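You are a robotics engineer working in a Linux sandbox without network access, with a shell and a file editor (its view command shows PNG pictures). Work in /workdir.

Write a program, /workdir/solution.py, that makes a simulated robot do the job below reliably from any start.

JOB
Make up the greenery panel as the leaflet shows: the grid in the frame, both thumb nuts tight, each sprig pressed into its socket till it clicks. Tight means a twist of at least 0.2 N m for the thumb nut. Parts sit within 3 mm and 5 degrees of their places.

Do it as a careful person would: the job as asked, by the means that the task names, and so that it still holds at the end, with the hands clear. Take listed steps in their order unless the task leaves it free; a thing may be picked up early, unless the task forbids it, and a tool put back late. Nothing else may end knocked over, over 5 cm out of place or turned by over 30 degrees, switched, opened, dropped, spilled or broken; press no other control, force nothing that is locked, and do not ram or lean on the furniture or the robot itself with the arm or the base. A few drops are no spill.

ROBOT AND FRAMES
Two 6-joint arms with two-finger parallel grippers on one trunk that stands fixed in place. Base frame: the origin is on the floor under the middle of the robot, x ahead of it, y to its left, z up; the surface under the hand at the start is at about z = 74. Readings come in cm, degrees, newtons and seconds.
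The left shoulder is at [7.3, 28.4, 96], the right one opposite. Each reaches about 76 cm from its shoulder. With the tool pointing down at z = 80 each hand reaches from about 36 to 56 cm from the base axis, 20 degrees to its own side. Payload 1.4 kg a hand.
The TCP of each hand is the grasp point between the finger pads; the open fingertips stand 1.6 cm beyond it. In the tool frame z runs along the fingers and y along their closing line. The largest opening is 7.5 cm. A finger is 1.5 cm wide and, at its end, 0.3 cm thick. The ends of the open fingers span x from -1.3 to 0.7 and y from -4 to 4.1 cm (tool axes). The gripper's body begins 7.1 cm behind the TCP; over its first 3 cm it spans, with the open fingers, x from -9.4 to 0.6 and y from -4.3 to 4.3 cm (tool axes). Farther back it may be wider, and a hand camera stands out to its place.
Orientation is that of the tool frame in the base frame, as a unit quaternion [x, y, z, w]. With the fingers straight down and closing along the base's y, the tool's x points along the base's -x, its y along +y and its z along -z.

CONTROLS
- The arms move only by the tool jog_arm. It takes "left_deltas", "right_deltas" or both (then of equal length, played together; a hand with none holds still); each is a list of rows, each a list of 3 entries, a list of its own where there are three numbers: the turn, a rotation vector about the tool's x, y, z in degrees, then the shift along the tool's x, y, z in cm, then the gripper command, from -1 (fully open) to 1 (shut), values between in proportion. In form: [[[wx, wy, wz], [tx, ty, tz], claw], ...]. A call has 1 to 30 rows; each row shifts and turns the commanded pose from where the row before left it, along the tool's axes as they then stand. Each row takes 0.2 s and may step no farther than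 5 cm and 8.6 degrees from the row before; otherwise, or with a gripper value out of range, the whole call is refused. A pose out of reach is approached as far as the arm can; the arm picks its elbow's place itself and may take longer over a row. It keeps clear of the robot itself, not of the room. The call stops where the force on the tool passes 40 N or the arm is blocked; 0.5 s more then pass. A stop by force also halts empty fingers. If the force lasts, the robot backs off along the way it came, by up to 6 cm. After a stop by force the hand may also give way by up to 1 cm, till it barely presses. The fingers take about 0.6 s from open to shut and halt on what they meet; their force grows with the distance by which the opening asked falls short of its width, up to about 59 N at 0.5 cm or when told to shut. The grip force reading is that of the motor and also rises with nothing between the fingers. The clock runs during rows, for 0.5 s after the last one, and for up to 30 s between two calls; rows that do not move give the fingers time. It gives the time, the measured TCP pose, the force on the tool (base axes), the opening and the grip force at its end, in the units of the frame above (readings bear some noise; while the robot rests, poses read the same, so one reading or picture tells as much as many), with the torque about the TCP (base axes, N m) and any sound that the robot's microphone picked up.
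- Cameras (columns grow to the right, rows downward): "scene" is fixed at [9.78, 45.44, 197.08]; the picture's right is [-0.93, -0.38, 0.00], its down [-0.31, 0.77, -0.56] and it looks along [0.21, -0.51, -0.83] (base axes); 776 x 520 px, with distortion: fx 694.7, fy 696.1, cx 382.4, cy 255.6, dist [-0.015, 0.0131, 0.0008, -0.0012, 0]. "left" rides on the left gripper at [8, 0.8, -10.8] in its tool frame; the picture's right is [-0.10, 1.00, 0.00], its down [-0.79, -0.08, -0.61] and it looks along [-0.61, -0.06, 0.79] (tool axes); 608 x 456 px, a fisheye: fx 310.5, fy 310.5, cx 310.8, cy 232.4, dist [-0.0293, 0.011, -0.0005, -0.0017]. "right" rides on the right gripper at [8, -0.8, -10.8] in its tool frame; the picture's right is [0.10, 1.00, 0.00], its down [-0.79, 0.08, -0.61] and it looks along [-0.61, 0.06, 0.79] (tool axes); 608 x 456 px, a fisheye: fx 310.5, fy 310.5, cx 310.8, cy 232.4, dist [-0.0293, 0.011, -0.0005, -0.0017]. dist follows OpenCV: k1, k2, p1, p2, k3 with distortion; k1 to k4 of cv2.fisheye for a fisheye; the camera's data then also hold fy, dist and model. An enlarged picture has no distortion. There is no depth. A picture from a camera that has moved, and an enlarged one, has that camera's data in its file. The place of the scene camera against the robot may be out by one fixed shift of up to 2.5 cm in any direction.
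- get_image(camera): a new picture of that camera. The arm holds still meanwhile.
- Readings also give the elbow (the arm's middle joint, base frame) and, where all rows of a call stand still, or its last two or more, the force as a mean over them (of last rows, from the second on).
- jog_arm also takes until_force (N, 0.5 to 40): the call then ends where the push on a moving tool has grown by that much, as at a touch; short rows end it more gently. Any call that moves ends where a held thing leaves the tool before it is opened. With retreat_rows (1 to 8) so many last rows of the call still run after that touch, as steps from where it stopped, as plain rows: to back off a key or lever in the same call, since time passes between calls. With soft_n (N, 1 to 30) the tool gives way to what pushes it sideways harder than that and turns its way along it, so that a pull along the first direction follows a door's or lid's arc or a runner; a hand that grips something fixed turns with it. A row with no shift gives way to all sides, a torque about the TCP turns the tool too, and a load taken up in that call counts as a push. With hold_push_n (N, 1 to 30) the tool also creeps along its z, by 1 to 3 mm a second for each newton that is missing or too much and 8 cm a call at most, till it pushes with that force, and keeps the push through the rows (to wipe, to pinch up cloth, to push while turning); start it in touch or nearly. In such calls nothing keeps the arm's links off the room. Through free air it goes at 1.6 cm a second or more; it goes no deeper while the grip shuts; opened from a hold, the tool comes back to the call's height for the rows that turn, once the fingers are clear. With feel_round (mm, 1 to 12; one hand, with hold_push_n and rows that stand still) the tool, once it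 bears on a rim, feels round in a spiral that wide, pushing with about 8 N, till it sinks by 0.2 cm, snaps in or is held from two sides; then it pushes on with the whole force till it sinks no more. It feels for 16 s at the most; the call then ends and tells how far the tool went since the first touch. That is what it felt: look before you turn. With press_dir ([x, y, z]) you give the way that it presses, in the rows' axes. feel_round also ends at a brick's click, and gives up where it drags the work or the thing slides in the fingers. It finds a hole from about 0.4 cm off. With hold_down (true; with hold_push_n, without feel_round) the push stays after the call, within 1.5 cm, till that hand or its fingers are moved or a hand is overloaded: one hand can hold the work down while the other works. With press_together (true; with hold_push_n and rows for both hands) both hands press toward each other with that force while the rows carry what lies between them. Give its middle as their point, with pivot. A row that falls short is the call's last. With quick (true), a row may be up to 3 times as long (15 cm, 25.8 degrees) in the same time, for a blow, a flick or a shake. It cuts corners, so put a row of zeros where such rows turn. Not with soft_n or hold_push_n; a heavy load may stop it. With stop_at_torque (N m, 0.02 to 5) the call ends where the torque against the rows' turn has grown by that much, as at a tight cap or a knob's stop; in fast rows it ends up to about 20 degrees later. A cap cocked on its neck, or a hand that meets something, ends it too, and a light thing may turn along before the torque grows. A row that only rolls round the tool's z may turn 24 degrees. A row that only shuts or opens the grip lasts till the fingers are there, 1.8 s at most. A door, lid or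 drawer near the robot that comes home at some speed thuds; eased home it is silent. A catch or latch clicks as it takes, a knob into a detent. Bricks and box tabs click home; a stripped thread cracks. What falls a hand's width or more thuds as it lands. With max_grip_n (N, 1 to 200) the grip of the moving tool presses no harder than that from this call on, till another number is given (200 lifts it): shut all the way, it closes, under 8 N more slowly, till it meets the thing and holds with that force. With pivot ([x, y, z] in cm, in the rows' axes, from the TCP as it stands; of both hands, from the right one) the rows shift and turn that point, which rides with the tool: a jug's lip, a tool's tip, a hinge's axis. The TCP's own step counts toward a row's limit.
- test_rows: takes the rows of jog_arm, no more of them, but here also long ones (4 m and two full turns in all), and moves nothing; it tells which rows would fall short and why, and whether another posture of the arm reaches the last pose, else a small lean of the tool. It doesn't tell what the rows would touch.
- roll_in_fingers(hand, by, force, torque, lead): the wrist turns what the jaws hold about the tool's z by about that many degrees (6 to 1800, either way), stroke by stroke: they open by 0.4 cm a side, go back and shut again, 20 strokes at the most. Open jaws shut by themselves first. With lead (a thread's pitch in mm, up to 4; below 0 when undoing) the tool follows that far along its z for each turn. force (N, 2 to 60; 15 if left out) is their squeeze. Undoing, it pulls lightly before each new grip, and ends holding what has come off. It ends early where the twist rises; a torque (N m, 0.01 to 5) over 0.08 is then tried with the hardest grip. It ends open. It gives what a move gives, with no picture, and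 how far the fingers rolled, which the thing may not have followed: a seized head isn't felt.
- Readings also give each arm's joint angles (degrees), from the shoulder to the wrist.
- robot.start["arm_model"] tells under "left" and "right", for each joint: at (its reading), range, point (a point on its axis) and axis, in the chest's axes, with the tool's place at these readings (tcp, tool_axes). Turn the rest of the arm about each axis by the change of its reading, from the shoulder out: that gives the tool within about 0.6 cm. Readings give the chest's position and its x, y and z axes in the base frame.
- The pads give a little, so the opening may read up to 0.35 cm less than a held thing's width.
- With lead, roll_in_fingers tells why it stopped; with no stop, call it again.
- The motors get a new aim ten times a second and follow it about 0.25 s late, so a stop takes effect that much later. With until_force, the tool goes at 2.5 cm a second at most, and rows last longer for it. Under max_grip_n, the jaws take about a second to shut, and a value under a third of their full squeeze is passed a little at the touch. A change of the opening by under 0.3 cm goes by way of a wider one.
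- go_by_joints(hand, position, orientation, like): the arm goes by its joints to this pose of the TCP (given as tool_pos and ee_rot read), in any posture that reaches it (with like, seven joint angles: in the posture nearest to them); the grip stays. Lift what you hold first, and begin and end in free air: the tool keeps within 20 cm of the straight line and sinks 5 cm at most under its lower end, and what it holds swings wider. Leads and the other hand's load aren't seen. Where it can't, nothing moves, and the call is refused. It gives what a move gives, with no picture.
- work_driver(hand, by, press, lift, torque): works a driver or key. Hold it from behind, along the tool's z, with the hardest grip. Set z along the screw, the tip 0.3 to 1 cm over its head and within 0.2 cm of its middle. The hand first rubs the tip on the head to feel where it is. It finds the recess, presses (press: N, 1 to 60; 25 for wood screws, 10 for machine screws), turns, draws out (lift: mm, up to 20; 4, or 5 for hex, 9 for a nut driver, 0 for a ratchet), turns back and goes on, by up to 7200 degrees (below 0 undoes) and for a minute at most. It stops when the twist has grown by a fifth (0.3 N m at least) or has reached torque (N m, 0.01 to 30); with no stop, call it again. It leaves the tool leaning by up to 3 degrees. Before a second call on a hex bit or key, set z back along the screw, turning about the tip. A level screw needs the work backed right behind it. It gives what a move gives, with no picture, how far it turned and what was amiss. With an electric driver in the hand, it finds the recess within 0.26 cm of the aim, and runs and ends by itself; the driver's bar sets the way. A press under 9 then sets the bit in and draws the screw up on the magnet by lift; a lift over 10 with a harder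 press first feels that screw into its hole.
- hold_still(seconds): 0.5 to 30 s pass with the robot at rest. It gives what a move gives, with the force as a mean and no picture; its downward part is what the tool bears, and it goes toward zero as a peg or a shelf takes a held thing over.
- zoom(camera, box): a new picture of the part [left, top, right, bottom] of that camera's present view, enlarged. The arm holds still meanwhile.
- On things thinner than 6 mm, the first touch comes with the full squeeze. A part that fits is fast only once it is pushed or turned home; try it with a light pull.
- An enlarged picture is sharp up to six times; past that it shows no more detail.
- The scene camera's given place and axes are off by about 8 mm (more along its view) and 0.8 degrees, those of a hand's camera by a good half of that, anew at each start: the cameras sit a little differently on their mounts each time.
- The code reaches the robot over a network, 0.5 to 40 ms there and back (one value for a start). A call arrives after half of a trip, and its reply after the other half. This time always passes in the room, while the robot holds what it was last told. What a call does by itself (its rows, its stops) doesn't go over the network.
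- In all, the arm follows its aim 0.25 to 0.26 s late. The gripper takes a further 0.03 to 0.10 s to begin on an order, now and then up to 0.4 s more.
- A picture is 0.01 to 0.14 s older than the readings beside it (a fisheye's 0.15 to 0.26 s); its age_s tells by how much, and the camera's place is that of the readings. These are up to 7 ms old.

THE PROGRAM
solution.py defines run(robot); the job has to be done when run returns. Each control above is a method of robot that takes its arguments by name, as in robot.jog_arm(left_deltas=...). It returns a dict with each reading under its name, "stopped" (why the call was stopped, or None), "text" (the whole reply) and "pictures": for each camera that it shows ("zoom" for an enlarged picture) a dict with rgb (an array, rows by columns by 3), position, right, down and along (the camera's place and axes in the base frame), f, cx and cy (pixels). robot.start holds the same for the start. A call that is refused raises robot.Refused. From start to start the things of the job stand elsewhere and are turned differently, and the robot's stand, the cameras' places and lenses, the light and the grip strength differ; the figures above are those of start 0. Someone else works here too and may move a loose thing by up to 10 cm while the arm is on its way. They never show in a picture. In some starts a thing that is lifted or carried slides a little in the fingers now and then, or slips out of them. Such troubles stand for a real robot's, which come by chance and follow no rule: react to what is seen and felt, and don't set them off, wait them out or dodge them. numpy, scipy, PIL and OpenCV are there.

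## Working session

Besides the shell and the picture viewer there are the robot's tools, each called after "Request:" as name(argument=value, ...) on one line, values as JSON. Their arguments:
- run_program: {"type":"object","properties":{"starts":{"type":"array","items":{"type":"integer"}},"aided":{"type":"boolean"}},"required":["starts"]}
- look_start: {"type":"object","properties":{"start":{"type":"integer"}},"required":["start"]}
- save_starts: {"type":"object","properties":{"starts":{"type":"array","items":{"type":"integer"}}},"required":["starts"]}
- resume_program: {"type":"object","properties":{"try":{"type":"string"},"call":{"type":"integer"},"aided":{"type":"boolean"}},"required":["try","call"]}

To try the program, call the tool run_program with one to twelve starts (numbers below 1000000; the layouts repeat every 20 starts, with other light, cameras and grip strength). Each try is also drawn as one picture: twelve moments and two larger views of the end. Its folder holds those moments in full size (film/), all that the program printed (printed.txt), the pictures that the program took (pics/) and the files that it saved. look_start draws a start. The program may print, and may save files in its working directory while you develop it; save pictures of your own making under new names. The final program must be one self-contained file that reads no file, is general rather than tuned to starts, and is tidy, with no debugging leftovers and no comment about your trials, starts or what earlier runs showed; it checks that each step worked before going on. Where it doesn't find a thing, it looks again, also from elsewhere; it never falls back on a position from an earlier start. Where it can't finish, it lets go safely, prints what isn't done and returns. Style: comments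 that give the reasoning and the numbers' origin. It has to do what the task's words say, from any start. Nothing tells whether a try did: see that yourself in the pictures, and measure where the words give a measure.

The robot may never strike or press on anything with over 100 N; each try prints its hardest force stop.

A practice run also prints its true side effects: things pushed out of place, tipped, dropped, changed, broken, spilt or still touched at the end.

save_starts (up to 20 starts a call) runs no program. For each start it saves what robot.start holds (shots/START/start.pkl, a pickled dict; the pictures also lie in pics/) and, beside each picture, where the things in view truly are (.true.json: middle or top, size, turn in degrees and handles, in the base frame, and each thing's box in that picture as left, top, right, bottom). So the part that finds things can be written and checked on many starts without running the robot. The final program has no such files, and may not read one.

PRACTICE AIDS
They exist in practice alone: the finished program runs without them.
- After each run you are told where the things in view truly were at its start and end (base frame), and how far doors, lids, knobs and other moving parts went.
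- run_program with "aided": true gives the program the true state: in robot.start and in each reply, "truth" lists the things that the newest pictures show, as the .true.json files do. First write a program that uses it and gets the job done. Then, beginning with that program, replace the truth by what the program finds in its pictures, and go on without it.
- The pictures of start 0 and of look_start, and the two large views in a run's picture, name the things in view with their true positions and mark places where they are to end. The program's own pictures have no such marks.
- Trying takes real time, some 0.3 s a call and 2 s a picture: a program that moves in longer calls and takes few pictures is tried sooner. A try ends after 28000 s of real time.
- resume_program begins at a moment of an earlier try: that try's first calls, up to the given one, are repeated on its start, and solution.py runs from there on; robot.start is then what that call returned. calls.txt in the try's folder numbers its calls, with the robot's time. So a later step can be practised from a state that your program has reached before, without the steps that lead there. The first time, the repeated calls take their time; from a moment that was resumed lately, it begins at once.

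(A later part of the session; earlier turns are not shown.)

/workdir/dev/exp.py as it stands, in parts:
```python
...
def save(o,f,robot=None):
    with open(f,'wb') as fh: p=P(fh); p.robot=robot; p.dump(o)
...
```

```bash
cd /workdir; sed -n 1180,1505p solution.py
```

```text
    # A nut may lie in the frame or on its rim, though that is less likely. A toppled sprig's head
    # is lower than a standing one's, and one that has fallen on planted sprigs is higher.
    levels = np.array([0, FRAME_FLOOR, FRAME_RIM] if kind == NUT else [0, -1.3, 1.8, 3.4])
    points = lattice(xs, ys, TABLE + kind.height + levels)
    scores, possible = np.zeros(len(points)), points[:, 2] < TABLE + SPRIG_HEIGHT + 1
    for sprig in planted:
        possible |= norm(points - sprig.centre) < 5.5
    scores[possible] = head_scores(pics, kind, points[possible], twins)
    scores = scores.reshape(len(xs), len(ys), -1) - 0.04 * levels * (kind == NUT)
    peaks = np.flatnonzero((scores == ndimage.maximum_filter(scores, 11)) & (scores > 0.4))
    return sorted(zip(scores.flat[peaks], points[peaks]), key=lambda found: -found[0])


DIRECTIONS = np.concatenate([np.insert(circle(int(90 * sind(tilt)) + 1, sind(tilt)), 2, cosd(tilt), 1)
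                             for tilt in range(0, 181, 4)])


def stem_scores(pics, kind, centre):
    """How well a sprig's axis in each of DIRECTIONS agrees with the pictures.

    Each picture gives up to 0.5 where it shows the stem, down to -0.5 where it shows none,
    and 0 where the stem would be hidden.
    """
    total, along = np.zeros(len(DIRECTIONS)), np.linspace(0.15, STEM_LENGTH - 0.15, 5)[:, None] - SPRIG_HEIGHT
    spine = centre + along * DIRECTIONS[:, None]
    for pic in pics:
        eye, mask = pic.T[:3, 3] - centre, pic.mask("stem")
        across = np.cross(DIRECTIONS, eye)[:, None]
        green = [sample(mask, pic.project(spine + d * unit(across))) for d in (-0.6, -0.12, 0.12, 0.6)]
        beyond = sample(mask, pic.project(centre - (SPRIG_HEIGHT + 0.45) * DIRECTIONS[:, None]))
        own_eye = np.stack([norm(across), 0 * norm(across), DIRECTIONS[:, None] @ eye], -1)
        shown = Stem(kind).shows(along * UP, own_eye) & (pic.sees(pic.project(spine)) | (green[1] + green[2] > 1))
        end_on = unit(own_eye)[..., 2] > cosd(40)     # then the collar lies behind it, as green as itself
        apart = np.where(end_on, 0.5, 1 - (green[0] + green[3] + beyond) / 2)
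        total += np.mean(shown * np.minimum((green[1] + green[2]) / 2 - 0.5, apart / 2), 1)
    return total


def fit_stem(pics, kind, centre, scores):
    """The best of the fits that start from the most likely of DIRECTIONS, 12 degrees apart."""
    fits, untried = [], scores.copy()
    for _ in range(8):
        axis = DIRECTIONS[untried.argmax()]
        untried[DIRECTIONS @ axis > cosd(12)] = -np.inf
        guess = pose(swing(UP, axis), centre)
        fits.append(fit_near(pics, Stem(kind), guess, (8, 0), 0.12, 0.12, (0.5, 0.3, 0.2, 0.12)))
    return max(fits, key=lambda fit: fit.count * fit.support + 30 * scores[DIRECTIONS @ fit.T[:3, 2] > cosd(7)].max())


class Room:
    """A height map of all that must not be touched, apart from the nuts and sprigs.

    A place is free where some picture shows the table behind it; above 2 cm, wood counts
    as free too, as the frame and the sprig holder are no higher. Other work is taken to be
    5.5 cm high. Pale things beyond the frame are leaflets on stands that slope at 60 degrees.
    """
    ORIGIN, CELL = np.array([-10.0, -95.0, TABLE]), 0.5
    SHAPE = (220, 350, 60)

    def __init__(self, pics, things, frame):
        cells = self.ORIGIN + self.CELL * lattice(range(self.SHAPE[0]), range(self.SHAPE[1]), [0])
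        cells = cells.reshape(*self.SHAPE[:2], 3)
        height, solid, unseen = np.zeros(self.SHAPE[:2]), True, False
        for level, top in ((0.7, 2.0), (2.3, 3.8), (3.8, 5.5)):
            free, seen, pale = np.zeros((3,) + self.SHAPE[:2])
            for pic in pics:
                uv = pic.project(cells + level * UP)
                sees = pic.without(things, 0.9).sees(uv)
                ground = pic.mask("table") + (level > FRAME_RIM) * pic.mask("wood")
                free += sees * (sample(cv2.morphologyEx(ground, cv2.MORPH_CLOSE, np.ones((5, 5))), uv) > 0.7)
                pale += sees * sample(pic.mask("white"), uv)
                seen += sees
            solid &= ndimage.binary_opening((free <= 0.15 * seen) & (seen > 0), iterations=1)
            unseen |= seen == 0
            height[solid] = top
            if level < FRAME_RIM:
                table, paper = (ndimage.binary_opening(votes > 0.6 * seen, iterations=3) for votes in (free, pale))
        in_frame = apply(inv(frame), cells)
        away = frame[:3, 1] * np.sign(frame[:3, 1] @ frame[:3, 3])
        depth = (cells - frame[:3, 3]) @ away
        height[depth < np.percentile(depth[table], 0.5) + 0.7] = 0      # the floor before the table's edge
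        for end in np.round(10 * frame[1::-1, :2].T).astype(int):       # a wall goes on behind a sprig
            line = cv2.line(np.zeros((21, 21), np.uint8), (10 - end).tolist(), (10 + end).tolist(), 1)
            closed = ndimage.grey_closing(height, footprint=line)
            height = np.where(unseen & (closed > FRAME_RIM), closed, height)
        beyond = (height > 0) & (depth > FRAME_OUTER[1] + 4)
        stand = ndimage.binary_fill_holes(ndimage.binary_propagation(paper & beyond, mask=beyond)).astype(np.float32)
        slope = [sample(stand, self.index(cells - run * away)[..., 1::-1]) for run in np.arange(0, 16, self.CELL)]
        height = np.where(stand, np.cumprod(slope, 0).sum(0) * self.CELL * np.tan(np.radians(60)), height)
        height[np.all(np.abs(in_frame[..., :2]) < np.add(FRAME_OUTER, 0.2), -1)] = FRAME_RIM
        height[np.all(np.abs(in_frame[..., :2]) < FRAME_INNER, -1)] = 0
        height[np.all((cells[..., :2] > PLATE_LOW) & (cells[..., :2] < PLATE_HIGH), -1)] = PLATE_TOP - TABLE
        self.height, self.cells = height, cells
        self.elbow_room = ndimage.distance_transform_edt(ndimage.binary_closing(table, iterations=3)
                                                         & (height == 0)) * self.CELL
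        filled = np.arange(self.SHAPE[2])[:, None, None] * self.CELL <= height - 0.01
        self.distances = (self.cells_to(filled) - self.cells_to(~filled) - 0.5) * self.CELL
        self.skyline = (TABLE + ndimage.maximum_filter(height, 7)).astype(np.float32)

    @staticmethod
    def cells_to(layers):
        """Each cell's distance from the nearest marked one; layer by layer it takes little memory."""
        level = np.array([np.minimum(cv2.distanceTransform(np.uint8(~layer), cv2.DIST_L2, 0), 999) ** 2
                          for layer in layers])
        z = np.arange(len(layers), dtype=np.float32)[:, None, None]
        return np.dstack([np.sqrt((level + (z - k) ** 2).min(0)) for k in z])

    def index(self, points):
        return (points - self.ORIGIN) / self.CELL

    def distance(self, points):
        return ndimage.map_coordinates(self.distances, np.moveaxis(self.index(points), -1, 0), order=1, mode="nearest")

    def top(self, points):
        """The greatest height within 1.5 cm of each point."""
        return sample(self.skyline, self.index(points)[..., 1::-1])


def hand_points(hand, gap):
    """Points on the hand's surface in the tool frame, and the room to be left round each."""
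    rows = []
    for side in (1, -1):
        corners = finger_corners(side, gap)
        for a, b, count in ((0, 8, 9), (2, 4, 7), (4, 6, 4), (2, 8, 6)):
            rows += [(*p, 0.0) for face in (0, 1) for p in np.linspace(corners[a + face], corners[b + face], count)]
    rows += [(*p, 0.8) for p in lattice(np.linspace(-11.2, 0.6, 5), np.linspace(-4.6, 4.6, 4), [-6.6, -10.2])]
    rows += [(*p, 5.0) for p in lattice([-4.4], [0], [-16, -20, -24])]                   # the wrist's motors
    rows += [(x, -0.8 * SIDE[hand], -12.8, r) for x, r in ((3, 1.0), (6, 1.0), (9, 2.4))]   # the camera on its rod
    return np.array(rows)[:, :3], np.array(rows)[:, 3]


# ---------------------------------------------------------------------------
# The work cell: looking round, choosing grips and travelling
# ---------------------------------------------------------------------------

# Where the hands look from: azimuth, radius, height, heading and lean, for the right arm; the
# left one mirrors them. The far ones pass over the leaflets. The last is the place of rest.
LOOKOUTS = [(50, 22, 96, -20, 0), (45, 36, 104, 25, 25), (20, 36, 104, -30, 20), (0, 22, 96, 25, 0),
            (-15, 37, 104, 20, 28), (-40, 34, 104, -10, 15), (-35, 22, 96, -15, 0)]
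HEADINGS = np.arange(-180.0, 180.0, 10.0)


class Cell:
    def __init__(self, robot):
        self.robot = robot
        self.arms = [Arm(robot, hand) for hand in SIDE]
        self.calibration = Calibration(self.arms)
        self.frame = self.grid = self.loose_grid = self.room = self.busy = None
        self.things, self.sockets, self.blocked, self.tours = [], [], [], 0

    @property
    def planted(self):
        return [thing for thing in self.things if thing.fitted and thing.kind != NUT]

    def twins(self, thing):
        """The fitted things that could be mistaken for it."""
        return [other for other in self.things
                if other.fitted and other is not thing and other.kind.colour == thing.kind.colour]

    def in_frame(self, thing):
        return all(np.abs(apply(inv(self.frame.T), thing.centre)[:2]) < FRAME_INNER)

    # -- Looking round ------------------------------------------------------

    def lookout(self, arm, azimuth, radius, z, heading, lean):
        return arm.station(SIDE[arm.hand] * azimuth, radius, z, SIDE[arm.hand] * heading, lean)

    def tour(self, arm):
        """A picture from each lookout. The hand is turned a little differently on each tour."""
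        pics, self.tours = [], self.tours + 1
        for azimuth, radius, z, heading, lean in LOOKOUTS:
            goal = self.lookout(arm, azimuth, radius, z, heading + 20 * sind(50 * max(self.tours - 2, 0)), lean)
            arm.follow(arm.reachable(arm.sweep(arm.T, goal)), 4.5, 8.5)
            arm.pause()
            pics.append(arm.look())
        return pics

    def survey(self):
        """Look over the table, calibrate cameras and arms, and note where everything stands."""
        pics, self.calibration = [], Calibration(self.arms)
        for arm in sorted(self.arms, key=lambda arm: abs(arm.T[1, 3])):     # the one in the middle makes way
            own = self.tour(arm)
            arm.errors.mount_at_tips = find_mount(arm.hand, own)
            pics += own
        self.grid, self.frame = (self.find_panel(pics, shape) for shape in (Grid, Frame))
        self.calibration.solve()
        self.calibration = Calibration(self.arms)      # once more, now that the cameras are known better
        for panel, pic in itertools.product((self.grid, self.frame), pics):
            self.sight(pic, panel)
        self.calibration.solve()
        self.things = [Thing(kind, place) for kind in (NUT, *PLANTING)
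                       for score, place in find_heads(pics, kind)[:kind.count] if score > LIKELY]
        self.room, self.loose_grid = Room(pics, self.things, self.frame.T), self.grid.T

    def find_panel(self, pics, shape):
        fits = list(filter(None, (seek_panel(pic, shape, [match_from_above(pic, shape, TABLE)]) for pic in pics)))
        if not fits:
            raise Trouble(f"the {shape.__name__.lower()} is nowhere to be seen")
        panel = Panel(shape, max(fits, key=lambda fit: fit.count * fit.support).T, TABLE)
        for pic in pics:
            fit = seek_panel(pic, shape, [match_from_above(pic, shape, TABLE, panel.T)])
            if fit:
                self.sight(pic, panel, fit.T)
        return panel

    def sight(self, pic, panel, guess=None):
        guess = panel.T if guess is None else guess
        fit = fit_panel(pic, panel.shape, guess, (0.8, 0.5, 0.3, 0.2)) or fit_panel(pic, panel.shape, guess)
        if fit:
            self.calibration.add(pic, panel, fit)
        return fit

    def calibrate(self, pics, panel):
        for pic in pics:
            fit = self.sight(pic, panel)
            if fit:
                self.calibration.solve()

    def views(self, arm, target, distance, count, leans=(-15, 0, 15, 30, 45)):
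        """Pictures of a point from count sides, as different as the arm can manage."""
        arm.set_gap(FULL_GAP)
        R = hand_axes(*lattice(HEADINGS, leans).T)
        for away in distance * np.array([1, 1.25, 1.5]):     # from farther off, a far point has more sides in reach
            # The fingers hide the picture's lower half, so the point is put 18 degrees above its middle.
            poses = pose(R, target - R @ apply(arm.errors.mount(), away * np.array([0, -sind(18), cosd(18)])))
            cost = self.cost(arm, raised(poses, -2), FULL_GAP)
            poses = poses[cost < min(cost.min() + 1, 10)]
            shown = 1.05 - self.hidden(arm, poses, target, 4)
            if shown.sum() >= 6:
                break
        novelty = 10 - norm((poses - arm.T)[:, :3, :3]).sum(1)     # the first view is the nearest
        for taken in range(count if len(poses) else 0):
            T = poses[np.argmax(novelty * shown)]
            novelty = np.minimum(norm((poses - T)[:, :3, :3]) @ [1, 0, 2], novelty if taken else np.inf)
            self.travel(arm, T)
            yield arm.look()

    def hidden(self, arm, poses, target, width=0.1):
        """For each pose, the share of a target of this width that things hide from the hand's camera."""
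        line = np.linspace(poses[..., :3, :] @ arm.errors.mount()[:, 3], target, 20)[:-3]
        hidden = self.room.distance(line) < 0.3
        for thing in self.things:
            if norm((thing.centre - target)[:2]) > 1:
                hidden = np.maximum(hidden, above(thing.kind.radius + 0.8, norm(line - thing.centre), width))
        return hidden.max(0)

    def look_round(self):
        """New pictures of the whole table from both arms."""
        pics = []
        for arm in self.arms:
            arm.set_gap(FULL_GAP)
            self.travel(arm, self.lookout(arm, *LOOKOUTS[0]))
            pics += self.tour(arm)
        return pics

    # -- Choosing poses and travelling --------------------------------------

    def clearance(self, arm, poses, gap, ignore=None):
        """The least distance between the hand and anything else, for each pose."""
        points, room = hand_points(arm.hand, gap)
        points = apply(poses, points)
        distance = np.minimum(self.room.distance(points), points[..., 2] - TABLE + 0.4)
        for centre, radius in sum((thing.balls() for thing in self.things if thing is not ignore), self.sockets):
            offset = points - centre
            offset[..., 2] = np.maximum(offset[..., 2], 0)     # the hand comes and goes from above
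            distance = np.minimum(distance, norm(offset) - radius)
        return (distance - room).min(-1)

    def cost(self, arm, poses, gap, ignore=None):
        """0 for a pose that is easy to reach and well clear of all things; about 10 where it would touch."""
        margin = arm.margin(poses)
        cost, able = np.full(margin.shape, np.inf), margin > 0
        if able.any():
            lack = np.maximum(1.0 - self.clearance(arm, poses[able], gap, ignore), 0)
            cost[able] = 10 * lack ** 2 + 30 * np.maximum(lack - 1, 0) + 4 * np.maximum(1 - margin[able] / 15, 0) ** 2
        for T in self.blocked:     # these poses have failed before
            cost += 10 * np.maximum(1 - norm(norm((poses - T) * [1, 1, 1, 0.1])), 0)
        return cost

    def travel(self, arm, goal, load=None):
        """Go to the goal, with the other arm out of the way; load holds points of what is carried."""
        if self.busy not in (None, arm):
            self.rest(self.busy)
        self.busy = arm
        for _ in range(2):         # an arm that only fell short may get there from a little farther in
            stopped = arm.follow(self.route(arm, goal, load), 4.0)["stopped"] or arm.pause()["stopped"]
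            if not stopped and arm.is_at(goal):
                return
            arm.shy()
            if stopped:
                break
        self.blocked.append(goal)
        raise Trouble(f"the {arm.hand} hand did not get to its place")

    def route(self, arm, goal, load):
        """Poses that lead up, 1.5 cm or more over all that stands on the way, and down to the goal."""
        start = arm.T
        path = np.concatenate([[start], arm.sweep(start, goal), [goal]])
        points, room = hand_points(arm.hand, arm.gap)
        for spread in (5, 1, 1, 1, 1):     # keeping within reach moves the hand over other things
            at = apply(path, points)
            lift = (np.maximum(self.skyline(at, room) - at[..., 2], -0.5 - self.room.distance(at)) + room).max(1)
            if load is not None:
                at = apply(path, load)
                lift = np.maximum(lift, (self.skyline(at, 0.5) - at[..., 2]).max(1))
            path[:, 2, 3] = np.maximum(path[:, 2, 3], ndimage.maximum_filter1d(path[:, 2, 3] + lift + 1.5, spread))
            path = arm.reachable(path)
        rise, fall = np.minimum((path[[0, -1]] - [start, goal])[:, 2, 3], 3)
        return [raised(start, rise), *path, *(raised(goal, share * fall) for share in (1, 0.5, 0.2, 0))]

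    def skyline(self, points, room):
        """The height of whatever stands near each point."""
        tops = self.room.top(points)
        for thing in self.things:
            for centre, radius in thing.balls():
                tops = np.maximum(tops, (norm(points[..., :2] - centre[:2]) < radius + room + 2) * (centre[2] + radius))
        return np.maximum(tops, TABLE + STUD_TOP)

    def rest(self, arm):
        self.travel(arm, self.lookout(arm, *LOOKOUTS[-1]))
        self.busy = None


# ---------------------------------------------------------------------------
# Handling nuts and sprigs
# ---------------------------------------------------------------------------
```

Request:
run_program(starts=[184,185,186,187,188,189,190,191,192,193])

```text
start 184: the program ran to its end; ended at 1160 s after 776 calls; force stops 0; side effects: none; picture: runs/052_start184/film.png
truly, at the start (base frame, cm): lattice grid middle [47.8, 20.0, 74.9], turned -2.0 degrees; thumb nut middle [27.7, 4.4, 75.0], turned -120.0 degrees; thumb nut middle [28.7, -15.1, 75.0], turned 155.0 degrees; boxwood sprig middle [32.1, -36.3, 77.1], turned -90.0 degrees; purple flower sprig middle [42.9, -29.7, 77.1], turned -90.0 degrees; yellow grass sprig middle [24.3, -38.0, 76.7], turned -32.0 degrees; boxwood sprig middle [48.3, -36.3, 77.1], turned -90.0 degrees; yellow grass sprig middle [31.9, -26.4, 76.7], turned 3.0 degrees; white flower sprig middle [23.5, -23.0, 76.7], turned -16.0 degrees; yellow grass sprig middle [57.0, -36.0, 76.7], turned 29.0 degrees; boxwood sprig middle [34.7, -45.3, 76.7], turned 178.0 degrees; yellow grass sprig middle [37.5, -36.3, 77.1], turned -90.0 degrees; purple flower sprig middle [46.5, -43.8, 76.7], turned -71.0 degrees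; boxwood sprig middle [48.3, -29.7, 77.1], turned -90.0 degrees; sprig holder middle [40.2, -33.0, 74.8], turned -90.0 degrees; purple tier middle [30.7, -55.0, 76.5], turned -90.0 degrees
truly, at the end (base frame, cm): lattice grid middle [44.2, -8.1, 75.8], turned 89.0 degrees; thumb nut middle [44.3, 3.1, 76.7], turned -44.0 degrees; thumb nut middle [44.1, -19.2, 76.7], turned -100.0 degrees; boxwood sprig middle [38.2, -18.2, 78.3], turned 90.0 degrees; purple flower sprig middle [38.2, -11.4, 78.3], turned -109.0 degrees; yellow grass sprig middle [44.1, -14.9, 78.3], turned -32.0 degrees; boxwood sprig middle [50.0, -18.3, 78.3], turned -32.0 degrees; yellow grass sprig middle [50.0, -11.5, 78.3], turned 93.0 degrees; white flower sprig middle [44.2, -8.1, 78.3], turned -55.0 degrees; yellow grass sprig middle [44.2, -1.3, 78.3], turned 98.0 degrees; boxwood sprig middle [50.2, 2.1, 78.3], turned -13.0 degrees; yellow grass sprig middle [38.3, -4.6, 78.3], turned -119.0 degrees; purple flower sprig middle [50.1, -4.7, 78.3], turned 98.0 degrees; boxwood sprig middle [38.4, 2.2, 78.3], turned 9.0 degrees; purple tier middle [30.7, -55.0, 76.5], turned -90.0 degrees; brown box right lid wing middle [27.5, 54.9, 74.1], turned to 0.0 degrees (shut 90.0, open 0.0)
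truly, parts that move: brown box right lid wing turns from 90 (shut) to 0 (open) degrees: 0 at the start, 0 to 0 on the way, 0 at the end; brown box lid flap turns from 90 (shut) to 0 (open) degrees: 0 at the start, 0 to 0 on the way, 0 at the end
The panel is made up.

start 185: the program ran to its end; ended at 1238 s after 815 calls; force stops 0; side effects: none; picture: runs/052_start185/film.png
truly, at the start (base frame, cm): lattice grid middle [40.8, 16.5, 74.9], turned -1.0 degrees; thumb nut middle [24.3, 3.8, 75.0], turned 56.0 degrees; thumb nut middle [26.3, -12.1, 75.0], turned -153.0 degrees; boxwood sprig middle [32.1, -41.3, 77.1], turned -90.0 degrees; purple flower sprig middle [27.9, -19.9, 76.7], turned 27.0 degrees; yellow grass sprig middle [27.0, -49.9, 76.7], turned -20.0 degrees; boxwood sprig middle [62.0, -45.2, 76.7], turned 88.0 degrees; yellow grass sprig middle [42.7, -43.6, 76.7], turned -54.0 degrees; white flower sprig middle [37.5, -34.7, 77.1], turned -90.0 degrees; yellow grass sprig middle [56.5, -36.2, 76.7], turned 168.0 degrees; boxwood sprig middle [24.0, -29.7, 76.7], turned 170.0 degrees; yellow grass sprig middle [34.1, -49.7, 76.7], turned 66.0 degrees; purple flower sprig middle [32.1, -34.7, 77.1], turned -90.0 degrees; boxwood sprig middle [44.9, -32.1, 76.7], turned -112.0 degrees; wall frame middle [44.2, -13.0, 75.3], turned -90.0 degrees; sprig holder middle [40.2, -38.0, 74.8], turned -90.0 degrees
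truly, at the end (base frame, cm): lattice grid middle [44.2, -13.0, 75.8], turned -90.0 degrees; thumb nut middle [44.3, -1.8, 76.7], turned -8.0 degrees; thumb nut middle [44.1, -24.2, 76.7], turned -129.0 degrees; boxwood sprig middle [38.2, -23.2, 78.3], turned -99.0 degrees; purple flower sprig middle [50.2, -9.7, 78.3], turned 137.0 degrees; yellow grass sprig middle [50.1, -16.5, 78.3], turned 120.0 degrees; boxwood sprig middle [50.2, -2.9, 78.3], turned 168.0 degrees; yellow grass sprig middle [44.2, -19.8, 78.3], turned 46.0 degrees; white flower sprig middle [44.2, -13.0, 78.3], turned -79.0 degrees; yellow grass sprig middle [38.4, -9.6, 78.3], turned 147.0 degrees; boxwood sprig middle [38.4, -2.8, 78.3], turned -61.0 degrees; yellow grass sprig middle [44.3, -6.2, 78.3], turned -114.0 degrees; purple flower sprig middle [38.3, -16.4, 78.3], turned -80.0 degrees; boxwood sprig middle [50.0, -23.3, 78.3], turned -13.0 degrees; brown box right lid wing middle [27.5, 49.9, 74.1], turned to 0.0 degrees (shut 90.0, open 0.0); brown box lid flap middle [37.2, 40.0, 74.1], turned to 0.0 degrees (shut 90.0, open 0.0)
truly, parts that move: brown box lid flap turns from 90 (shut) to 0 (open) degrees: 0 at the start, 0 to 0 on the way, 0 at the end; brown box right lid wing turns from 90 (shut) to 0 (open) degrees: 0 at the start, 0 to 0 on the way, 0 at the end; brown box lid turns from 90 (shut) to 0 (open) degrees: 0 at the start, 0 to 0 on the way, 0 at the end
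The panel is made up.

start 186: the program ran to its end; ended at 1314 s after 888 calls; force stops 0; side effects: none; picture: runs/052_start186/film.png
truly, at the start (base frame, cm): lattice grid middle [33.3, 9.9, 74.9], turned 77.0 degrees; thumb nut middle [30.8, -34.1, 75.0], turned -83.0 degrees; thumb nut middle [27.7, -11.3, 75.0], turned -160.0 degrees; boxwood sprig middle [31.8, -48.6, 77.1], turned -92.0 degrees; purple flower sprig middle [42.8, -42.3, 77.1], turned -92.0 degrees; yellow grass sprig middle [30.0, -23.9, 76.7], turned -118.0 degrees; boxwood sprig middle [62.4, -55.2, 76.7], turned -146.0 degrees; yellow grass sprig middle [25.0, -34.8, 76.7], turned 88.0 degrees; white flower sprig middle [31.5, -56.0, 76.7], turned -107.0 degrees; yellow grass sprig middle [52.5, -54.0, 76.7], turned 85.0 degrees; boxwood sprig middle [23.2, -56.3, 76.7], turned 155.0 degrees; yellow grass sprig middle [39.0, -57.5, 76.7], turned -174.0 degrees; purple flower sprig middle [32.0, -42.0, 77.1], turned -92.0 degrees; boxwood sprig middle [48.2, -42.5, 77.1], turned -92.0 degrees; purple tier middle [30.7, -70.0, 76.5], turned -90.0 degrees; drawer divider middle [43.2, -70.0, 76.1], turned -90.0 degrees
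truly, at the end (base frame, cm): lattice grid middle [44.2, -22.9, 75.8], turned 89.0 degrees; thumb nut middle [44.1, -34.1, 76.7], turned -90.0 degrees; thumb nut middle [44.3, -11.7, 76.7], turned -108.0 degrees; boxwood sprig middle [50.0, -33.1, 78.3], turned 176.0 degrees; purple flower sprig middle [50.1, -19.5, 78.3], turned -131.0 degrees; yellow grass sprig middle [38.3, -19.4, 78.3], turned -108.0 degrees; boxwood sprig middle [38.2, -33.0, 78.3], turned -36.0 degrees; yellow grass sprig middle [50.1, -26.3, 78.3], turned 177.0 degrees; white flower sprig middle [44.2, -22.9, 78.3], turned -27.0 degrees; yellow grass sprig middle [44.1, -29.7, 78.3], turned -136.0 degrees; boxwood sprig middle [38.4, -12.6, 78.3], turned -86.0 degrees; yellow grass sprig middle [44.3, -16.1, 78.3], turned 16.0 degrees; purple flower sprig middle [38.3, -26.2, 78.3], turned 175.0 degrees; boxwood sprig middle [50.2, -12.7, 78.3], turned -32.0 degrees; brown box right lid wing middle [27.5, 39.9, 74.1], turned to 0.0 degrees (shut 90.0, open 0.0); brown box right back ear middle [26.5, 51.0, 74.1], turned to 0.0 degrees (shut 90.0, open 0.0)
truly, parts that move: brown box lid flap turns from 90 (shut) to 0 (open) degrees: 0 at the start, 0 to 0 on the way, 0 at the end; brown box right lid wing turns from 90 (shut) to 0 (open) degrees: 0 at the start, 0 to 0 on the way, 0 at the end; brown box lid turns from 90 (shut) to 0 (open) degrees: 0 at the start, 0 to 0 on the way, 0 at the end; brown box back wall turns from 90 (shut) to 0 (open) degrees: -0 at the start, -0 to -0 on the way, -0 at the end; brown box right back ear turns from 90 (shut) to 0 (open) degrees: 0 at the start, 0 to 0 on the way, 0 at the end
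boxwood sprig 2: what the right hand held has slipped out
The panel is made up.

start 187: the program ran to its end; ended at 1390 s after 947 calls; force stops 0; side effects: none; picture: runs/052_start187/film.png
truly, at the start (base frame, cm): lattice grid middle [47.3, 21.6, 74.9], turned -4.0 degrees; thumb nut middle [62.9, -11.0, 75.0], turned -10.0 degrees; thumb nut middle [32.3, 3.1, 75.0], turned 17.0 degrees; boxwood sprig middle [51.8, -43.0, 76.7], turned -165.0 degrees; purple flower sprig middle [70.7, -38.9, 76.7], turned 139.0 degrees; yellow grass sprig middle [31.7, -29.7, 77.1], turned -90.0 degrees; boxwood sprig middle [53.3, -36.3, 77.1], turned -90.0 degrees; yellow grass sprig middle [47.9, -36.3, 77.1], turned -90.0 degrees; white flower sprig middle [37.1, -44.3, 76.7], turned -85.0 degrees; yellow grass sprig middle [71.1, -32.8, 76.7], turned 101.0 degrees; boxwood sprig middle [43.7, -44.7, 76.7], turned 6.0 degrees; yellow grass sprig middle [33.1, -21.5, 76.7], turned 153.0 degrees; purple flower sprig middle [30.4, -41.6, 76.7], turned -27.0 degrees; boxwood sprig middle [51.9, -26.9, 76.7], turned 53.0 degrees; sprig holder middle [45.2, -33.0, 74.8], turned -90.0 degrees; purple tier middle [35.7, -55.0, 76.5], turned -90.0 degrees
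truly, at the end (base frame, cm): lattice grid middle [49.2, -7.9, 75.8], turned -91.0 degrees; thumb nut middle [49.1, -19.2, 76.7], turned 12.0 degrees; thumb nut middle [49.3, 3.2, 76.7], turned -139.0 degrees; boxwood sprig middle [43.4, 2.3, 78.3], turned -66.0 degrees; purple flower sprig middle [43.2, -11.3, 78.3], turned -162.0 degrees; yellow grass sprig middle [55.0, -11.4, 78.3], turned 7.0 degrees; boxwood sprig middle [43.1, -18.1, 78.3], turned 60.0 degrees; yellow grass sprig middle [49.1, -14.7, 78.3], turned -10.0 degrees; white flower sprig middle [49.2, -7.9, 78.3], turned 15.0 degrees; yellow grass sprig middle [43.3, -4.5, 78.3], turned -74.0 degrees; boxwood sprig middle [54.9, -18.2, 78.3], turned 126.0 degrees; yellow grass sprig middle [49.3, -1.1, 78.3], turned -98.0 degrees; purple flower sprig middle [55.1, -4.6, 78.3], turned -144.0 degrees; boxwood sprig middle [55.2, 2.2, 78.3], turned 44.0 degrees; brown box right lid wing middle [32.5, 54.9, 74.1], turned to 0.0 degrees (shut 90.0, open 0.0); purple tier middle [35.7, -55.0, 76.5], turned -90.0 degrees
truly, parts that move: brown box right lid wing turns from 90 (shut) to 0 (open) degrees: 0 at the start, 0 to 0 on the way, 0 at the end; brown box lid flap turns from 90 (shut) to 0 (open) degrees: 0 at the start, 0 to 0 on the way, 0 at the end
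The panel is made up.

start 188: the program ran to its end; ended at 1546 s after 1078 calls; force stops 0; side effects: none; picture: runs/052_start188/film.png
truly, at the start (base frame, cm): lattice grid middle [47.7, 14.0, 74.9], turned 156.0 degrees; thumb nut middle [28.2, -7.3, 75.0], turned 143.0 degrees; thumb nut middle [32.5, -15.7, 75.0], turned -112.0 degrees; boxwood sprig middle [35.8, -52.1, 76.7], turned -176.0 degrees; purple flower sprig middle [47.9, -39.7, 77.1], turned -90.0 degrees; yellow grass sprig middle [52.6, -55.3, 76.7], turned -6.0 degrees; boxwood sprig middle [60.7, -55.1, 76.7], turned 123.0 degrees; yellow grass sprig middle [26.1, -42.2, 76.7], turned -70.0 degrees; white flower sprig middle [32.5, -30.8, 76.8], turned 150.0 degrees; yellow grass sprig middle [64.6, -42.6, 76.7], turned 86.0 degrees; boxwood sprig middle [28.8, -51.1, 76.7], turned -125.0 degrees; yellow grass sprig middle [30.2, -27.6, 76.7], turned -23.0 degrees; purple flower sprig middle [44.1, -54.6, 76.7], turned -55.0 degrees; boxwood sprig middle [63.1, -24.5, 76.7], turned -167.0 degrees; sprig holder middle [45.2, -43.0, 74.8], turned -90.0 degrees; wall frame middle [49.2, -18.0, 75.3], turned -90.0 degrees
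truly, at the end (base frame, cm): lattice grid middle [49.2, -18.0, 75.8], turned 90.0 degrees; thumb nut middle [49.2, -6.8, 76.7], turned -150.0 degrees; thumb nut middle [49.1, -29.2, 76.7], turned -86.0 degrees; boxwood sprig middle [55.1, -28.2, 78.3], turned -45.0 degrees; purple flower sprig middle [43.3, -21.4, 78.3], turned -60.0 degrees; yellow grass sprig middle [55.1, -21.4, 78.3], turned 94.0 degrees; boxwood sprig middle [43.3, -28.2, 78.3], turned -133.0 degrees; yellow grass sprig middle [49.2, -11.2, 78.3], turned -146.0 degrees; white flower sprig middle [49.2, -18.0, 78.3], turned -37.0 degrees; yellow grass sprig middle [43.3, -14.6, 78.3], turned 139.0 degrees; boxwood sprig middle [55.1, -7.8, 78.3], turned -14.0 degrees; yellow grass sprig middle [49.2, -24.8, 78.3], turned 101.0 degrees; purple flower sprig middle [55.1, -14.6, 78.3], turned 75.0 degrees; boxwood sprig middle [43.3, -7.8, 78.3], turned -106.0 degrees; brown box right lid wing middle [32.5, 44.9, 74.1], turned to 0.0 degrees (shut 90.0, open 0.0); brown box right back ear middle [31.5, 56.0, 74.1], turned to 0.0 degrees (shut 90.0, open 0.0)
truly, parts that move: brown box lid flap turns from 90 (shut) to 0 (open) degrees: 0 at the start, 0 to 0 on the way, 0 at the end; brown box right back ear turns from 90 (shut) to 0 (open) degrees: 0 at the start, 0 to 0 on the way, 0 at the end; brown box right lid wing turns from 90 (shut) to 0 (open) degrees: 0 at the start, 0 to 0 on the way, 0 at the end; brown box lid turns from 90 (shut) to 0 (open) degrees: 0 at the start, 0 to 0 on the way, 0 at the end; brown box left lid wing turns from 90 (shut) to 0 (open) degrees: 0 at the start, 0 to 0 on the way, 0 at the end
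The panel is made up.

start 189: the program ran to its end; ended at 1178 s after 782 calls; force stops 0; side effects: none; picture: runs/052_start189/film.png
truly, at the start (base frame, cm): lattice grid middle [39.3, 23.4, 74.9], turned 7.0 degrees; thumb nut middle [24.4, -4.1, 75.0], turned 35.0 degrees; thumb nut middle [30.9, -10.5, 75.0], turned 115.0 degrees; boxwood sprig middle [32.1, -31.3, 77.1], turned -90.0 degrees; purple flower sprig middle [45.5, -22.4, 76.7], turned 71.0 degrees; yellow grass sprig middle [24.7, -27.6, 76.6], turned 114.0 degrees; boxwood sprig middle [51.4, -33.6, 76.7], turned 102.0 degrees; yellow grass sprig middle [42.9, -31.3, 77.1], turned -90.0 degrees; white flower sprig middle [41.6, -38.9, 76.7], turned -156.0 degrees; yellow grass sprig middle [53.7, -24.7, 77.1], turned -90.0 degrees; boxwood sprig middle [23.2, -39.0, 76.7], turned -46.0 degrees; yellow grass sprig middle [66.3, -25.0, 76.7], turned 87.0 degrees; purple flower sprig middle [34.1, -21.9, 76.7], turned 142.0 degrees; boxwood sprig middle [33.0, -38.6, 76.7], turned -110.0 degrees; sprig holder middle [40.2, -28.0, 74.8], turned -90.0 degrees; wall frame middle [44.2, -3.0, 75.3], turned -90.0 degrees
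truly, at the end (base frame, cm): lattice grid middle [44.2, -3.0, 75.8], turned -90.0 degrees; thumb nut middle [44.1, -14.2, 76.7], turned -11.0 degrees; thumb nut middle [44.3, 8.2, 76.7], turned -171.0 degrees; boxwood sprig middle [38.2, -13.1, 78.3], turned 80.0 degrees; purple flower sprig middle [38.3, -6.3, 78.3], turned 172.0 degrees; yellow grass sprig middle [50.1, -6.4, 78.3], turned 88.0 degrees; boxwood sprig middle [50.2, 7.2, 78.3], turned -179.0 degrees; yellow grass sprig middle [38.3, 0.5, 78.3], turned 50.0 degrees; white flower sprig middle [44.2, -3.0, 78.3], turned -27.0 degrees; yellow grass sprig middle [44.2, -9.8, 78.3], turned -99.0 degrees; boxwood sprig middle [38.4, 7.3, 78.3], turned 114.0 degrees; yellow grass sprig middle [44.3, 3.8, 78.3], turned 127.0 degrees; purple flower sprig middle [50.1, 0.4, 78.3], turned 112.0 degrees; boxwood sprig middle [50.0, -13.2, 78.3], turned 10.0 degrees; purple tier middle [30.7, -50.0, 76.5], turned -90.0 degrees; brown box lid flap middle [37.2, 50.0, 74.1], turned to 0.0 degrees (shut 90.0, open 0.0)
truly, parts that move: brown box lid flap turns from 90 (shut) to 0 (open) degrees: 0 at the start, 0 to 0 on the way, 0 at the end; brown box right lid wing turns from 90 (shut) to 0 (open) degrees: 0 at the start, 0 to 0 on the way, 0 at the end
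The panel is made up.

start 190: the program ran to its end; ended at 1418 s after 969 calls; force stops 0; side effects: none; picture: runs/052_start190/film.png
truly, at the start (base frame, cm): lattice grid middle [43.7, 23.2, 74.9], turned 128.0 degrees; thumb nut middle [36.0, -13.5, 75.0], turned -134.0 degrees; thumb nut middle [31.0, 1.2, 75.0], turned 153.0 degrees; boxwood sprig middle [37.1, -36.3, 77.1], turned -90.0 degrees; purple flower sprig middle [31.5, -23.3, 76.7], turned 9.0 degrees; yellow grass sprig middle [43.4, -44.7, 76.7], turned -101.0 degrees; boxwood sprig middle [53.3, -36.3, 77.1], turned -90.0 degrees; yellow grass sprig middle [50.9, -26.0, 76.0], turned 68.0 degrees; white flower sprig middle [42.5, -29.7, 77.1], turned -90.0 degrees; yellow grass sprig middle [58.7, -29.7, 77.1], turned -90.0 degrees; boxwood sprig middle [27.5, -30.9, 76.7], turned -120.0 degrees; yellow grass sprig middle [42.5, -36.3, 77.1], turned -90.0 degrees; purple flower sprig middle [55.0, -43.5, 76.7], turned 142.0 degrees; boxwood sprig middle [65.1, -34.3, 76.7], turned -109.0 degrees; wall frame middle [49.2, -8.0, 75.3], turned -90.0 degrees; purple tier middle [35.7, -55.0, 76.5], turned -90.0 degrees
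truly, at the end (base frame, cm): lattice grid middle [49.3, -7.9, 75.8], turned 90.0 degrees; thumb nut middle [49.3, -19.1, 76.7], turned -88.0 degrees; thumb nut middle [49.3, 3.3, 76.7], turned -143.0 degrees; boxwood sprig middle [43.4, -18.1, 78.3], turned 70.0 degrees; purple flower sprig middle [43.4, -11.3, 78.3], turned 79.0 degrees; yellow grass sprig middle [55.2, -11.3, 78.3], turned 19.0 degrees; boxwood sprig middle [43.4, 2.3, 78.3], turned 50.0 degrees; yellow grass sprig middle [43.4, -4.5, 78.3], turned -36.0 degrees; white flower sprig middle [49.3, -7.9, 78.3], turned -106.0 degrees; yellow grass sprig middle [49.3, -14.7, 78.3], turned -50.0 degrees; boxwood sprig middle [55.2, -18.1, 78.3], turned -21.0 degrees; yellow grass sprig middle [49.3, -1.1, 78.3], turned -59.0 degrees; purple flower sprig middle [55.2, -4.5, 78.3], turned -136.0 degrees; boxwood sprig middle [55.2, 2.3, 78.3], turned -19.0 degrees; purple tier middle [35.7, -55.0, 76.5], turned -90.0 degrees; brown box right lid wing middle [32.5, 54.9, 74.1], turned to 0.0 degrees (shut 90.0, open 0.0)
truly, parts that move: brown box lid flap turns from 90 (shut) to 0 (open) degrees: 0 at the start, 0 to 0 on the way, 0 at the end; brown box right lid wing turns from 90 (shut) to 0 (open) degrees: 0 at the start, 0 to 0 on the way, 0 at the end; brown box lid turns from 90 (shut) to 0 (open) degrees: 0 at the start, 0 to 0 on the way, 0 at the end
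yellow sprig 4: the yellow sprig does not click
The panel is made up.

start 191: the program ran to its end; ended at 1411 s after 961 calls; force stops 0; side effects: none; picture: runs/052_start191/film.png
truly, at the start (base frame, cm): lattice grid middle [45.6, 4.0, 74.9], turned 134.0 degrees; thumb nut middle [25.4, -14.1, 75.0], turned -124.0 degrees; thumb nut middle [62.8, -43.4, 75.0], turned 126.0 degrees; boxwood sprig middle [32.1, -58.8, 76.7], turned -109.0 degrees; purple flower sprig middle [61.4, -66.6, 76.7], turned -63.0 degrees; yellow grass sprig middle [32.7, -20.0, 76.7], turned 53.0 degrees; boxwood sprig middle [53.3, -56.3, 77.1], turned -90.0 degrees; yellow grass sprig middle [32.5, -41.2, 76.7], turned -96.0 degrees; white flower sprig middle [53.9, -65.0, 76.7], turned 26.0 degrees; yellow grass sprig middle [65.2, -57.0, 76.7], turned 37.0 degrees; boxwood sprig middle [46.9, -64.4, 76.7], turned -96.0 degrees; yellow grass sprig middle [42.5, -56.3, 77.1], turned -90.0 degrees; purple flower sprig middle [30.1, -28.3, 76.7], turned 74.0 degrees; boxwood sprig middle [39.0, -45.9, 76.2], turned 145.0 degrees; purple tier middle [35.7, -75.0, 76.5], turned -90.0 degrees; sprig holder middle [45.2, -53.0, 74.8], turned -90.0 degrees
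truly, at the end (base frame, cm): lattice grid middle [49.2, -28.0, 75.8], turned 89.0 degrees; thumb nut middle [49.3, -16.8, 76.7], turned 170.0 degrees; thumb nut middle [49.0, -39.2, 76.7], turned 101.0 degrees; boxwood sprig middle [43.4, -17.8, 78.3], turned -30.0 degrees; purple flower sprig middle [43.3, -31.4, 78.3], turned 26.0 degrees; yellow grass sprig middle [49.3, -21.2, 78.3], turned 163.0 degrees; boxwood sprig middle [43.2, -38.2, 78.3], turned 27.0 degrees; yellow grass sprig middle [55.1, -31.5, 78.3], turned 13.0 degrees; white flower sprig middle [49.2, -28.0, 78.3], turned 16.0 degrees; yellow grass sprig middle [49.2, -34.8, 78.3], turned 168.0 degrees; boxwood sprig middle [55.2, -17.9, 78.3], turned -16.0 degrees; yellow grass sprig middle [43.4, -24.6, 78.3], turned -10.0 degrees; purple flower sprig middle [55.2, -24.7, 78.3], turned 144.0 degrees; boxwood sprig middle [55.0, -38.3, 78.3], turned 145.0 degrees; brown box right back ear middle [31.5, 46.0, 74.1], turned to 0.0 degrees (shut 90.0, open 0.0); brown box right lid wing middle [32.5, 34.9, 74.1], turned to 0.0 degrees (shut 90.0, open 0.0)
truly, parts that move: brown box lid flap turns from 90 (shut) to 0 (open) degrees: 0 at the start, 0 to 0 on the way, 0 at the end; brown box right lid wing turns from 90 (shut) to 0 (open) degrees: 0 at the start, 0 to 0 on the way, 0 at the end; brown box lid turns from 90 (shut) to 0 (open) degrees: 0 at the start, 0 to 0 on the way, 0 at the end; brown box right side turns from 90 (shut) to 0 (open) degrees: -0 at the start, -0 to -0 on the way, -0 at the end; brown box right back ear turns from 90 (shut) to 0 (open) degrees: 0 at the start, 0 to 0 on the way, 0 at the end
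yellow sprig 3: the yellow sprig does not click
The panel is made up.

start 192: the program ran to its end; ended at 1158 s after 793 calls; force stops 0; side effects: none; picture: runs/052_start192/film.png
truly, at the start (base frame, cm): lattice grid middle [41.6, 8.6, 74.9], turned -29.0 degrees; thumb nut middle [35.8, -21.7, 75.0], turned -167.0 degrees; thumb nut middle [41.9, -9.6, 75.0], turned -95.0 degrees; boxwood sprig middle [63.9, -42.8, 76.7], turned -23.0 degrees; purple flower sprig middle [30.0, -21.3, 76.7], turned 2.0 degrees; yellow grass sprig middle [25.9, -39.5, 76.7], turned -128.0 degrees; boxwood sprig middle [44.4, -62.7, 76.7], turned 180.0 degrees; yellow grass sprig middle [51.3, -66.0, 76.7], turned 52.0 degrees; white flower sprig middle [62.8, -33.4, 76.7], turned -171.0 degrees; yellow grass sprig middle [32.9, -63.7, 76.7], turned 94.0 degrees; boxwood sprig middle [33.5, -41.9, 76.7], turned -152.0 degrees; yellow grass sprig middle [28.7, -54.7, 76.7], turned -135.0 degrees; purple flower sprig middle [65.5, -64.2, 76.7], turned -155.0 degrees; boxwood sprig middle [68.0, -55.4, 76.7], turned -139.0 degrees; wall frame middle [49.2, -28.0, 75.3], turned -90.0 degrees; sprig holder middle [45.2, -53.0, 74.8], turned -90.0 degrees
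truly, at the end (base frame, cm): lattice grid middle [49.3, -28.0, 75.8], turned 90.0 degrees; thumb nut middle [49.1, -39.2, 76.7], turned 168.0 degrees; thumb nut middle [49.3, -16.8, 76.7], turned -43.0 degrees; boxwood sprig middle [43.4, -17.8, 78.3], turned -43.0 degrees; purple flower sprig middle [55.2, -24.6, 78.3], turned 52.0 degrees; yellow grass sprig middle [49.2, -34.8, 78.3], turned 12.0 degrees; boxwood sprig middle [55.2, -17.8, 78.3], turned -60.0 degrees; yellow grass sprig middle [55.2, -31.4, 78.3], turned 102.0 degrees; white flower sprig middle [49.3, -28.0, 78.3], turned -112.0 degrees; yellow grass sprig middle [43.4, -24.6, 78.3], turned -67.0 degrees; boxwood sprig middle [55.1, -38.2, 78.3], turned -43.0 degrees; yellow grass sprig middle [49.3, -21.2, 78.3], turned 45.0 degrees; purple flower sprig middle [43.4, -31.4, 78.3], turned -75.0 degrees; boxwood sprig middle [43.3, -38.2, 78.3], turned -60.0 degrees; brown box right back ear middle [31.5, 46.0, 74.1], turned to 0.0 degrees (shut 90.0, open 0.0); brown box right lid wing middle [32.5, 34.9, 74.1], turned to 0.0 degrees (shut 90.0, open 0.0)
truly, parts that move: brown box right lid wing turns from 90 (shut) to 0 (open) degrees: 0 at the start, 0 to 0 on the way, 0 at the end; brown box lid flap turns from 90 (shut) to 0 (open) degrees: 0 at the start, 0 to 0 on the way, 0 at the end; brown box right back ear turns from 90 (shut) to 0 (open) degrees: 0 at the start, 0 to 0 on the way, 0 at the end; brown box right side turns from 90 (shut) to 0 (open) degrees: -0 at the start, -0 to -0 on the way, -0 at the end
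The panel is made up.

start 193: the program ran to its end; ended at 1172 s after 783 calls; force stops 0; side effects: none; picture: runs/052_start193/film.png
truly, at the start (base frame, cm): lattice grid middle [47.9, 8.0, 74.9], turned -5.0 degrees; thumb nut middle [29.4, -30.6, 75.0], turned -27.0 degrees; thumb nut middle [30.3, -7.3, 75.0], turned -119.0 degrees; boxwood sprig middle [32.1, -51.3, 77.1], turned -90.0 degrees; purple flower sprig middle [36.7, -58.4, 76.7], turned -52.0 degrees; yellow grass sprig middle [55.1, -53.6, 76.7], turned -22.0 degrees; boxwood sprig middle [56.1, -44.4, 76.7], turned 102.0 degrees; yellow grass sprig middle [27.5, -58.9, 76.7], turned 57.0 degrees; white flower sprig middle [39.4, -42.1, 76.7], turned -101.0 degrees; yellow grass sprig middle [55.1, -60.7, 76.7], turned 21.0 degrees; boxwood sprig middle [26.4, -22.6, 76.7], turned -55.0 degrees; yellow grass sprig middle [37.5, -51.3, 77.1], turned -90.0 degrees; purple flower sprig middle [30.1, -42.3, 76.7], turned -5.0 degrees; boxwood sprig middle [58.4, -32.7, 76.7], turned 111.0 degrees; purple tier middle [30.7, -70.0, 76.5], turned -90.0 degrees; wall frame middle [44.2, -23.0, 75.3], turned -90.0 degrees
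truly, at the end (base frame, cm): lattice grid middle [44.3, -23.0, 75.8], turned -90.0 degrees; thumb nut middle [44.1, -34.1, 76.7], turned 31.0 degrees; thumb nut middle [44.3, -11.7, 76.7], turned 165.0 degrees; boxwood sprig middle [38.3, -33.1, 78.3], turned 100.0 degrees; purple flower sprig middle [38.3, -26.3, 78.3], turned 28.0 degrees; yellow grass sprig middle [44.3, -16.2, 78.3], turned 107.0 degrees; boxwood sprig middle [38.5, -12.7, 78.3], turned 63.0 degrees; yellow grass sprig middle [50.1, -26.4, 78.3], turned -173.0 degrees; white flower sprig middle [44.3, -23.0, 78.3], turned 159.0 degrees; yellow grass sprig middle [44.2, -29.8, 78.3], turned 12.0 degrees; boxwood sprig middle [50.3, -12.8, 78.3], turned -125.0 degrees; yellow grass sprig middle [38.4, -19.5, 78.3], turned -90.0 degrees; purple flower sprig middle [50.2, -19.6, 78.3], turned -64.0 degrees; boxwood sprig middle [50.1, -33.2, 78.3], turned 151.0 degrees; brown box right lid wing middle [27.5, 39.9, 74.1], turned to 0.0 degrees (shut 90.0, open 0.0); brown box right back ear middle [26.5, 51.0, 74.1], turned to 0.0 degrees (shut 90.0, open 0.0)
truly, parts that move: brown box lid flap turns from 90 (shut) to 0 (open) degrees: 0 at the start, 0 to 0 on the way, 0 at the end; brown box right lid wing turns from 90 (shut) to 0 (open) degrees: 0 at the start, 0 to 0 on the way, 0 at the end; brown box lid turns from 90 (shut) to 0 (open) degrees: 0 at the start, 0 to 0 on the way, 0 at the end; brown box left lid wing turns from 90 (shut) to 0 (open) degrees: 0 at the start, 0 to 0 on the way, 0 at the end; brown box back wall turns from 90 (shut) to 0 (open) degrees: -0 at the start, -0 to -0 on the way, -0 at the end; brown box right back ear turns from 90 (shut) to 0 (open) degrees: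 0 at the start, 0 to 0 on the way, 0 at the end
The panel is made up.
```

```bash
cd /workdir; python3 - <<'EOF'
import glob
from PIL import Image, ImageDraw
runs=sorted(glob.glob('runs/051_start*')+glob.glob('runs/052_start*'))
W,H=400,260
m=Image.new('RGB',(5*W,4*H))
for i,r in enumerate(runs):
    im=Image.open(sorted(glob.glob(r+'/film/11_*.png'))[-1]).convert('RGB').resize((W,H),Image.LANCZOS)
    ImageDraw.Draw(im).text((4,4),r[-3:],fill=(255,255,0))
    m.paste(im,(i%5*W,i//5*H))
m.save('view/ends_174_193.png')
print(len(runs))
EOF
for r in runs/051_start* runs/052_start*; do cmp -s $r/solution.py solution.py || echo "differs $r"; done; cat runs/051_start*/printed.txt runs/052_start*/printed.txt | sort | uniq -c; grep -n -i -E "open\(|pickle|truth|debug|\.save|imwrite|TODO" solution.py; grep -n "print(" solution.py
```

```text
20
     20 The panel is made up.
      1 boxwood sprig 2: what the right hand held has slipped out
      1 boxwood sprig 4: the boxwood sprig does not click
      1 yellow sprig 3: the yellow sprig does not click
      1 yellow sprig 4: the yellow sprig does not click
1998:        print("Not done: " + ", ".join(name for name, _ in steps) if steps else "The panel is made up.")
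2006:                print(f"{name}: {trouble}")
```

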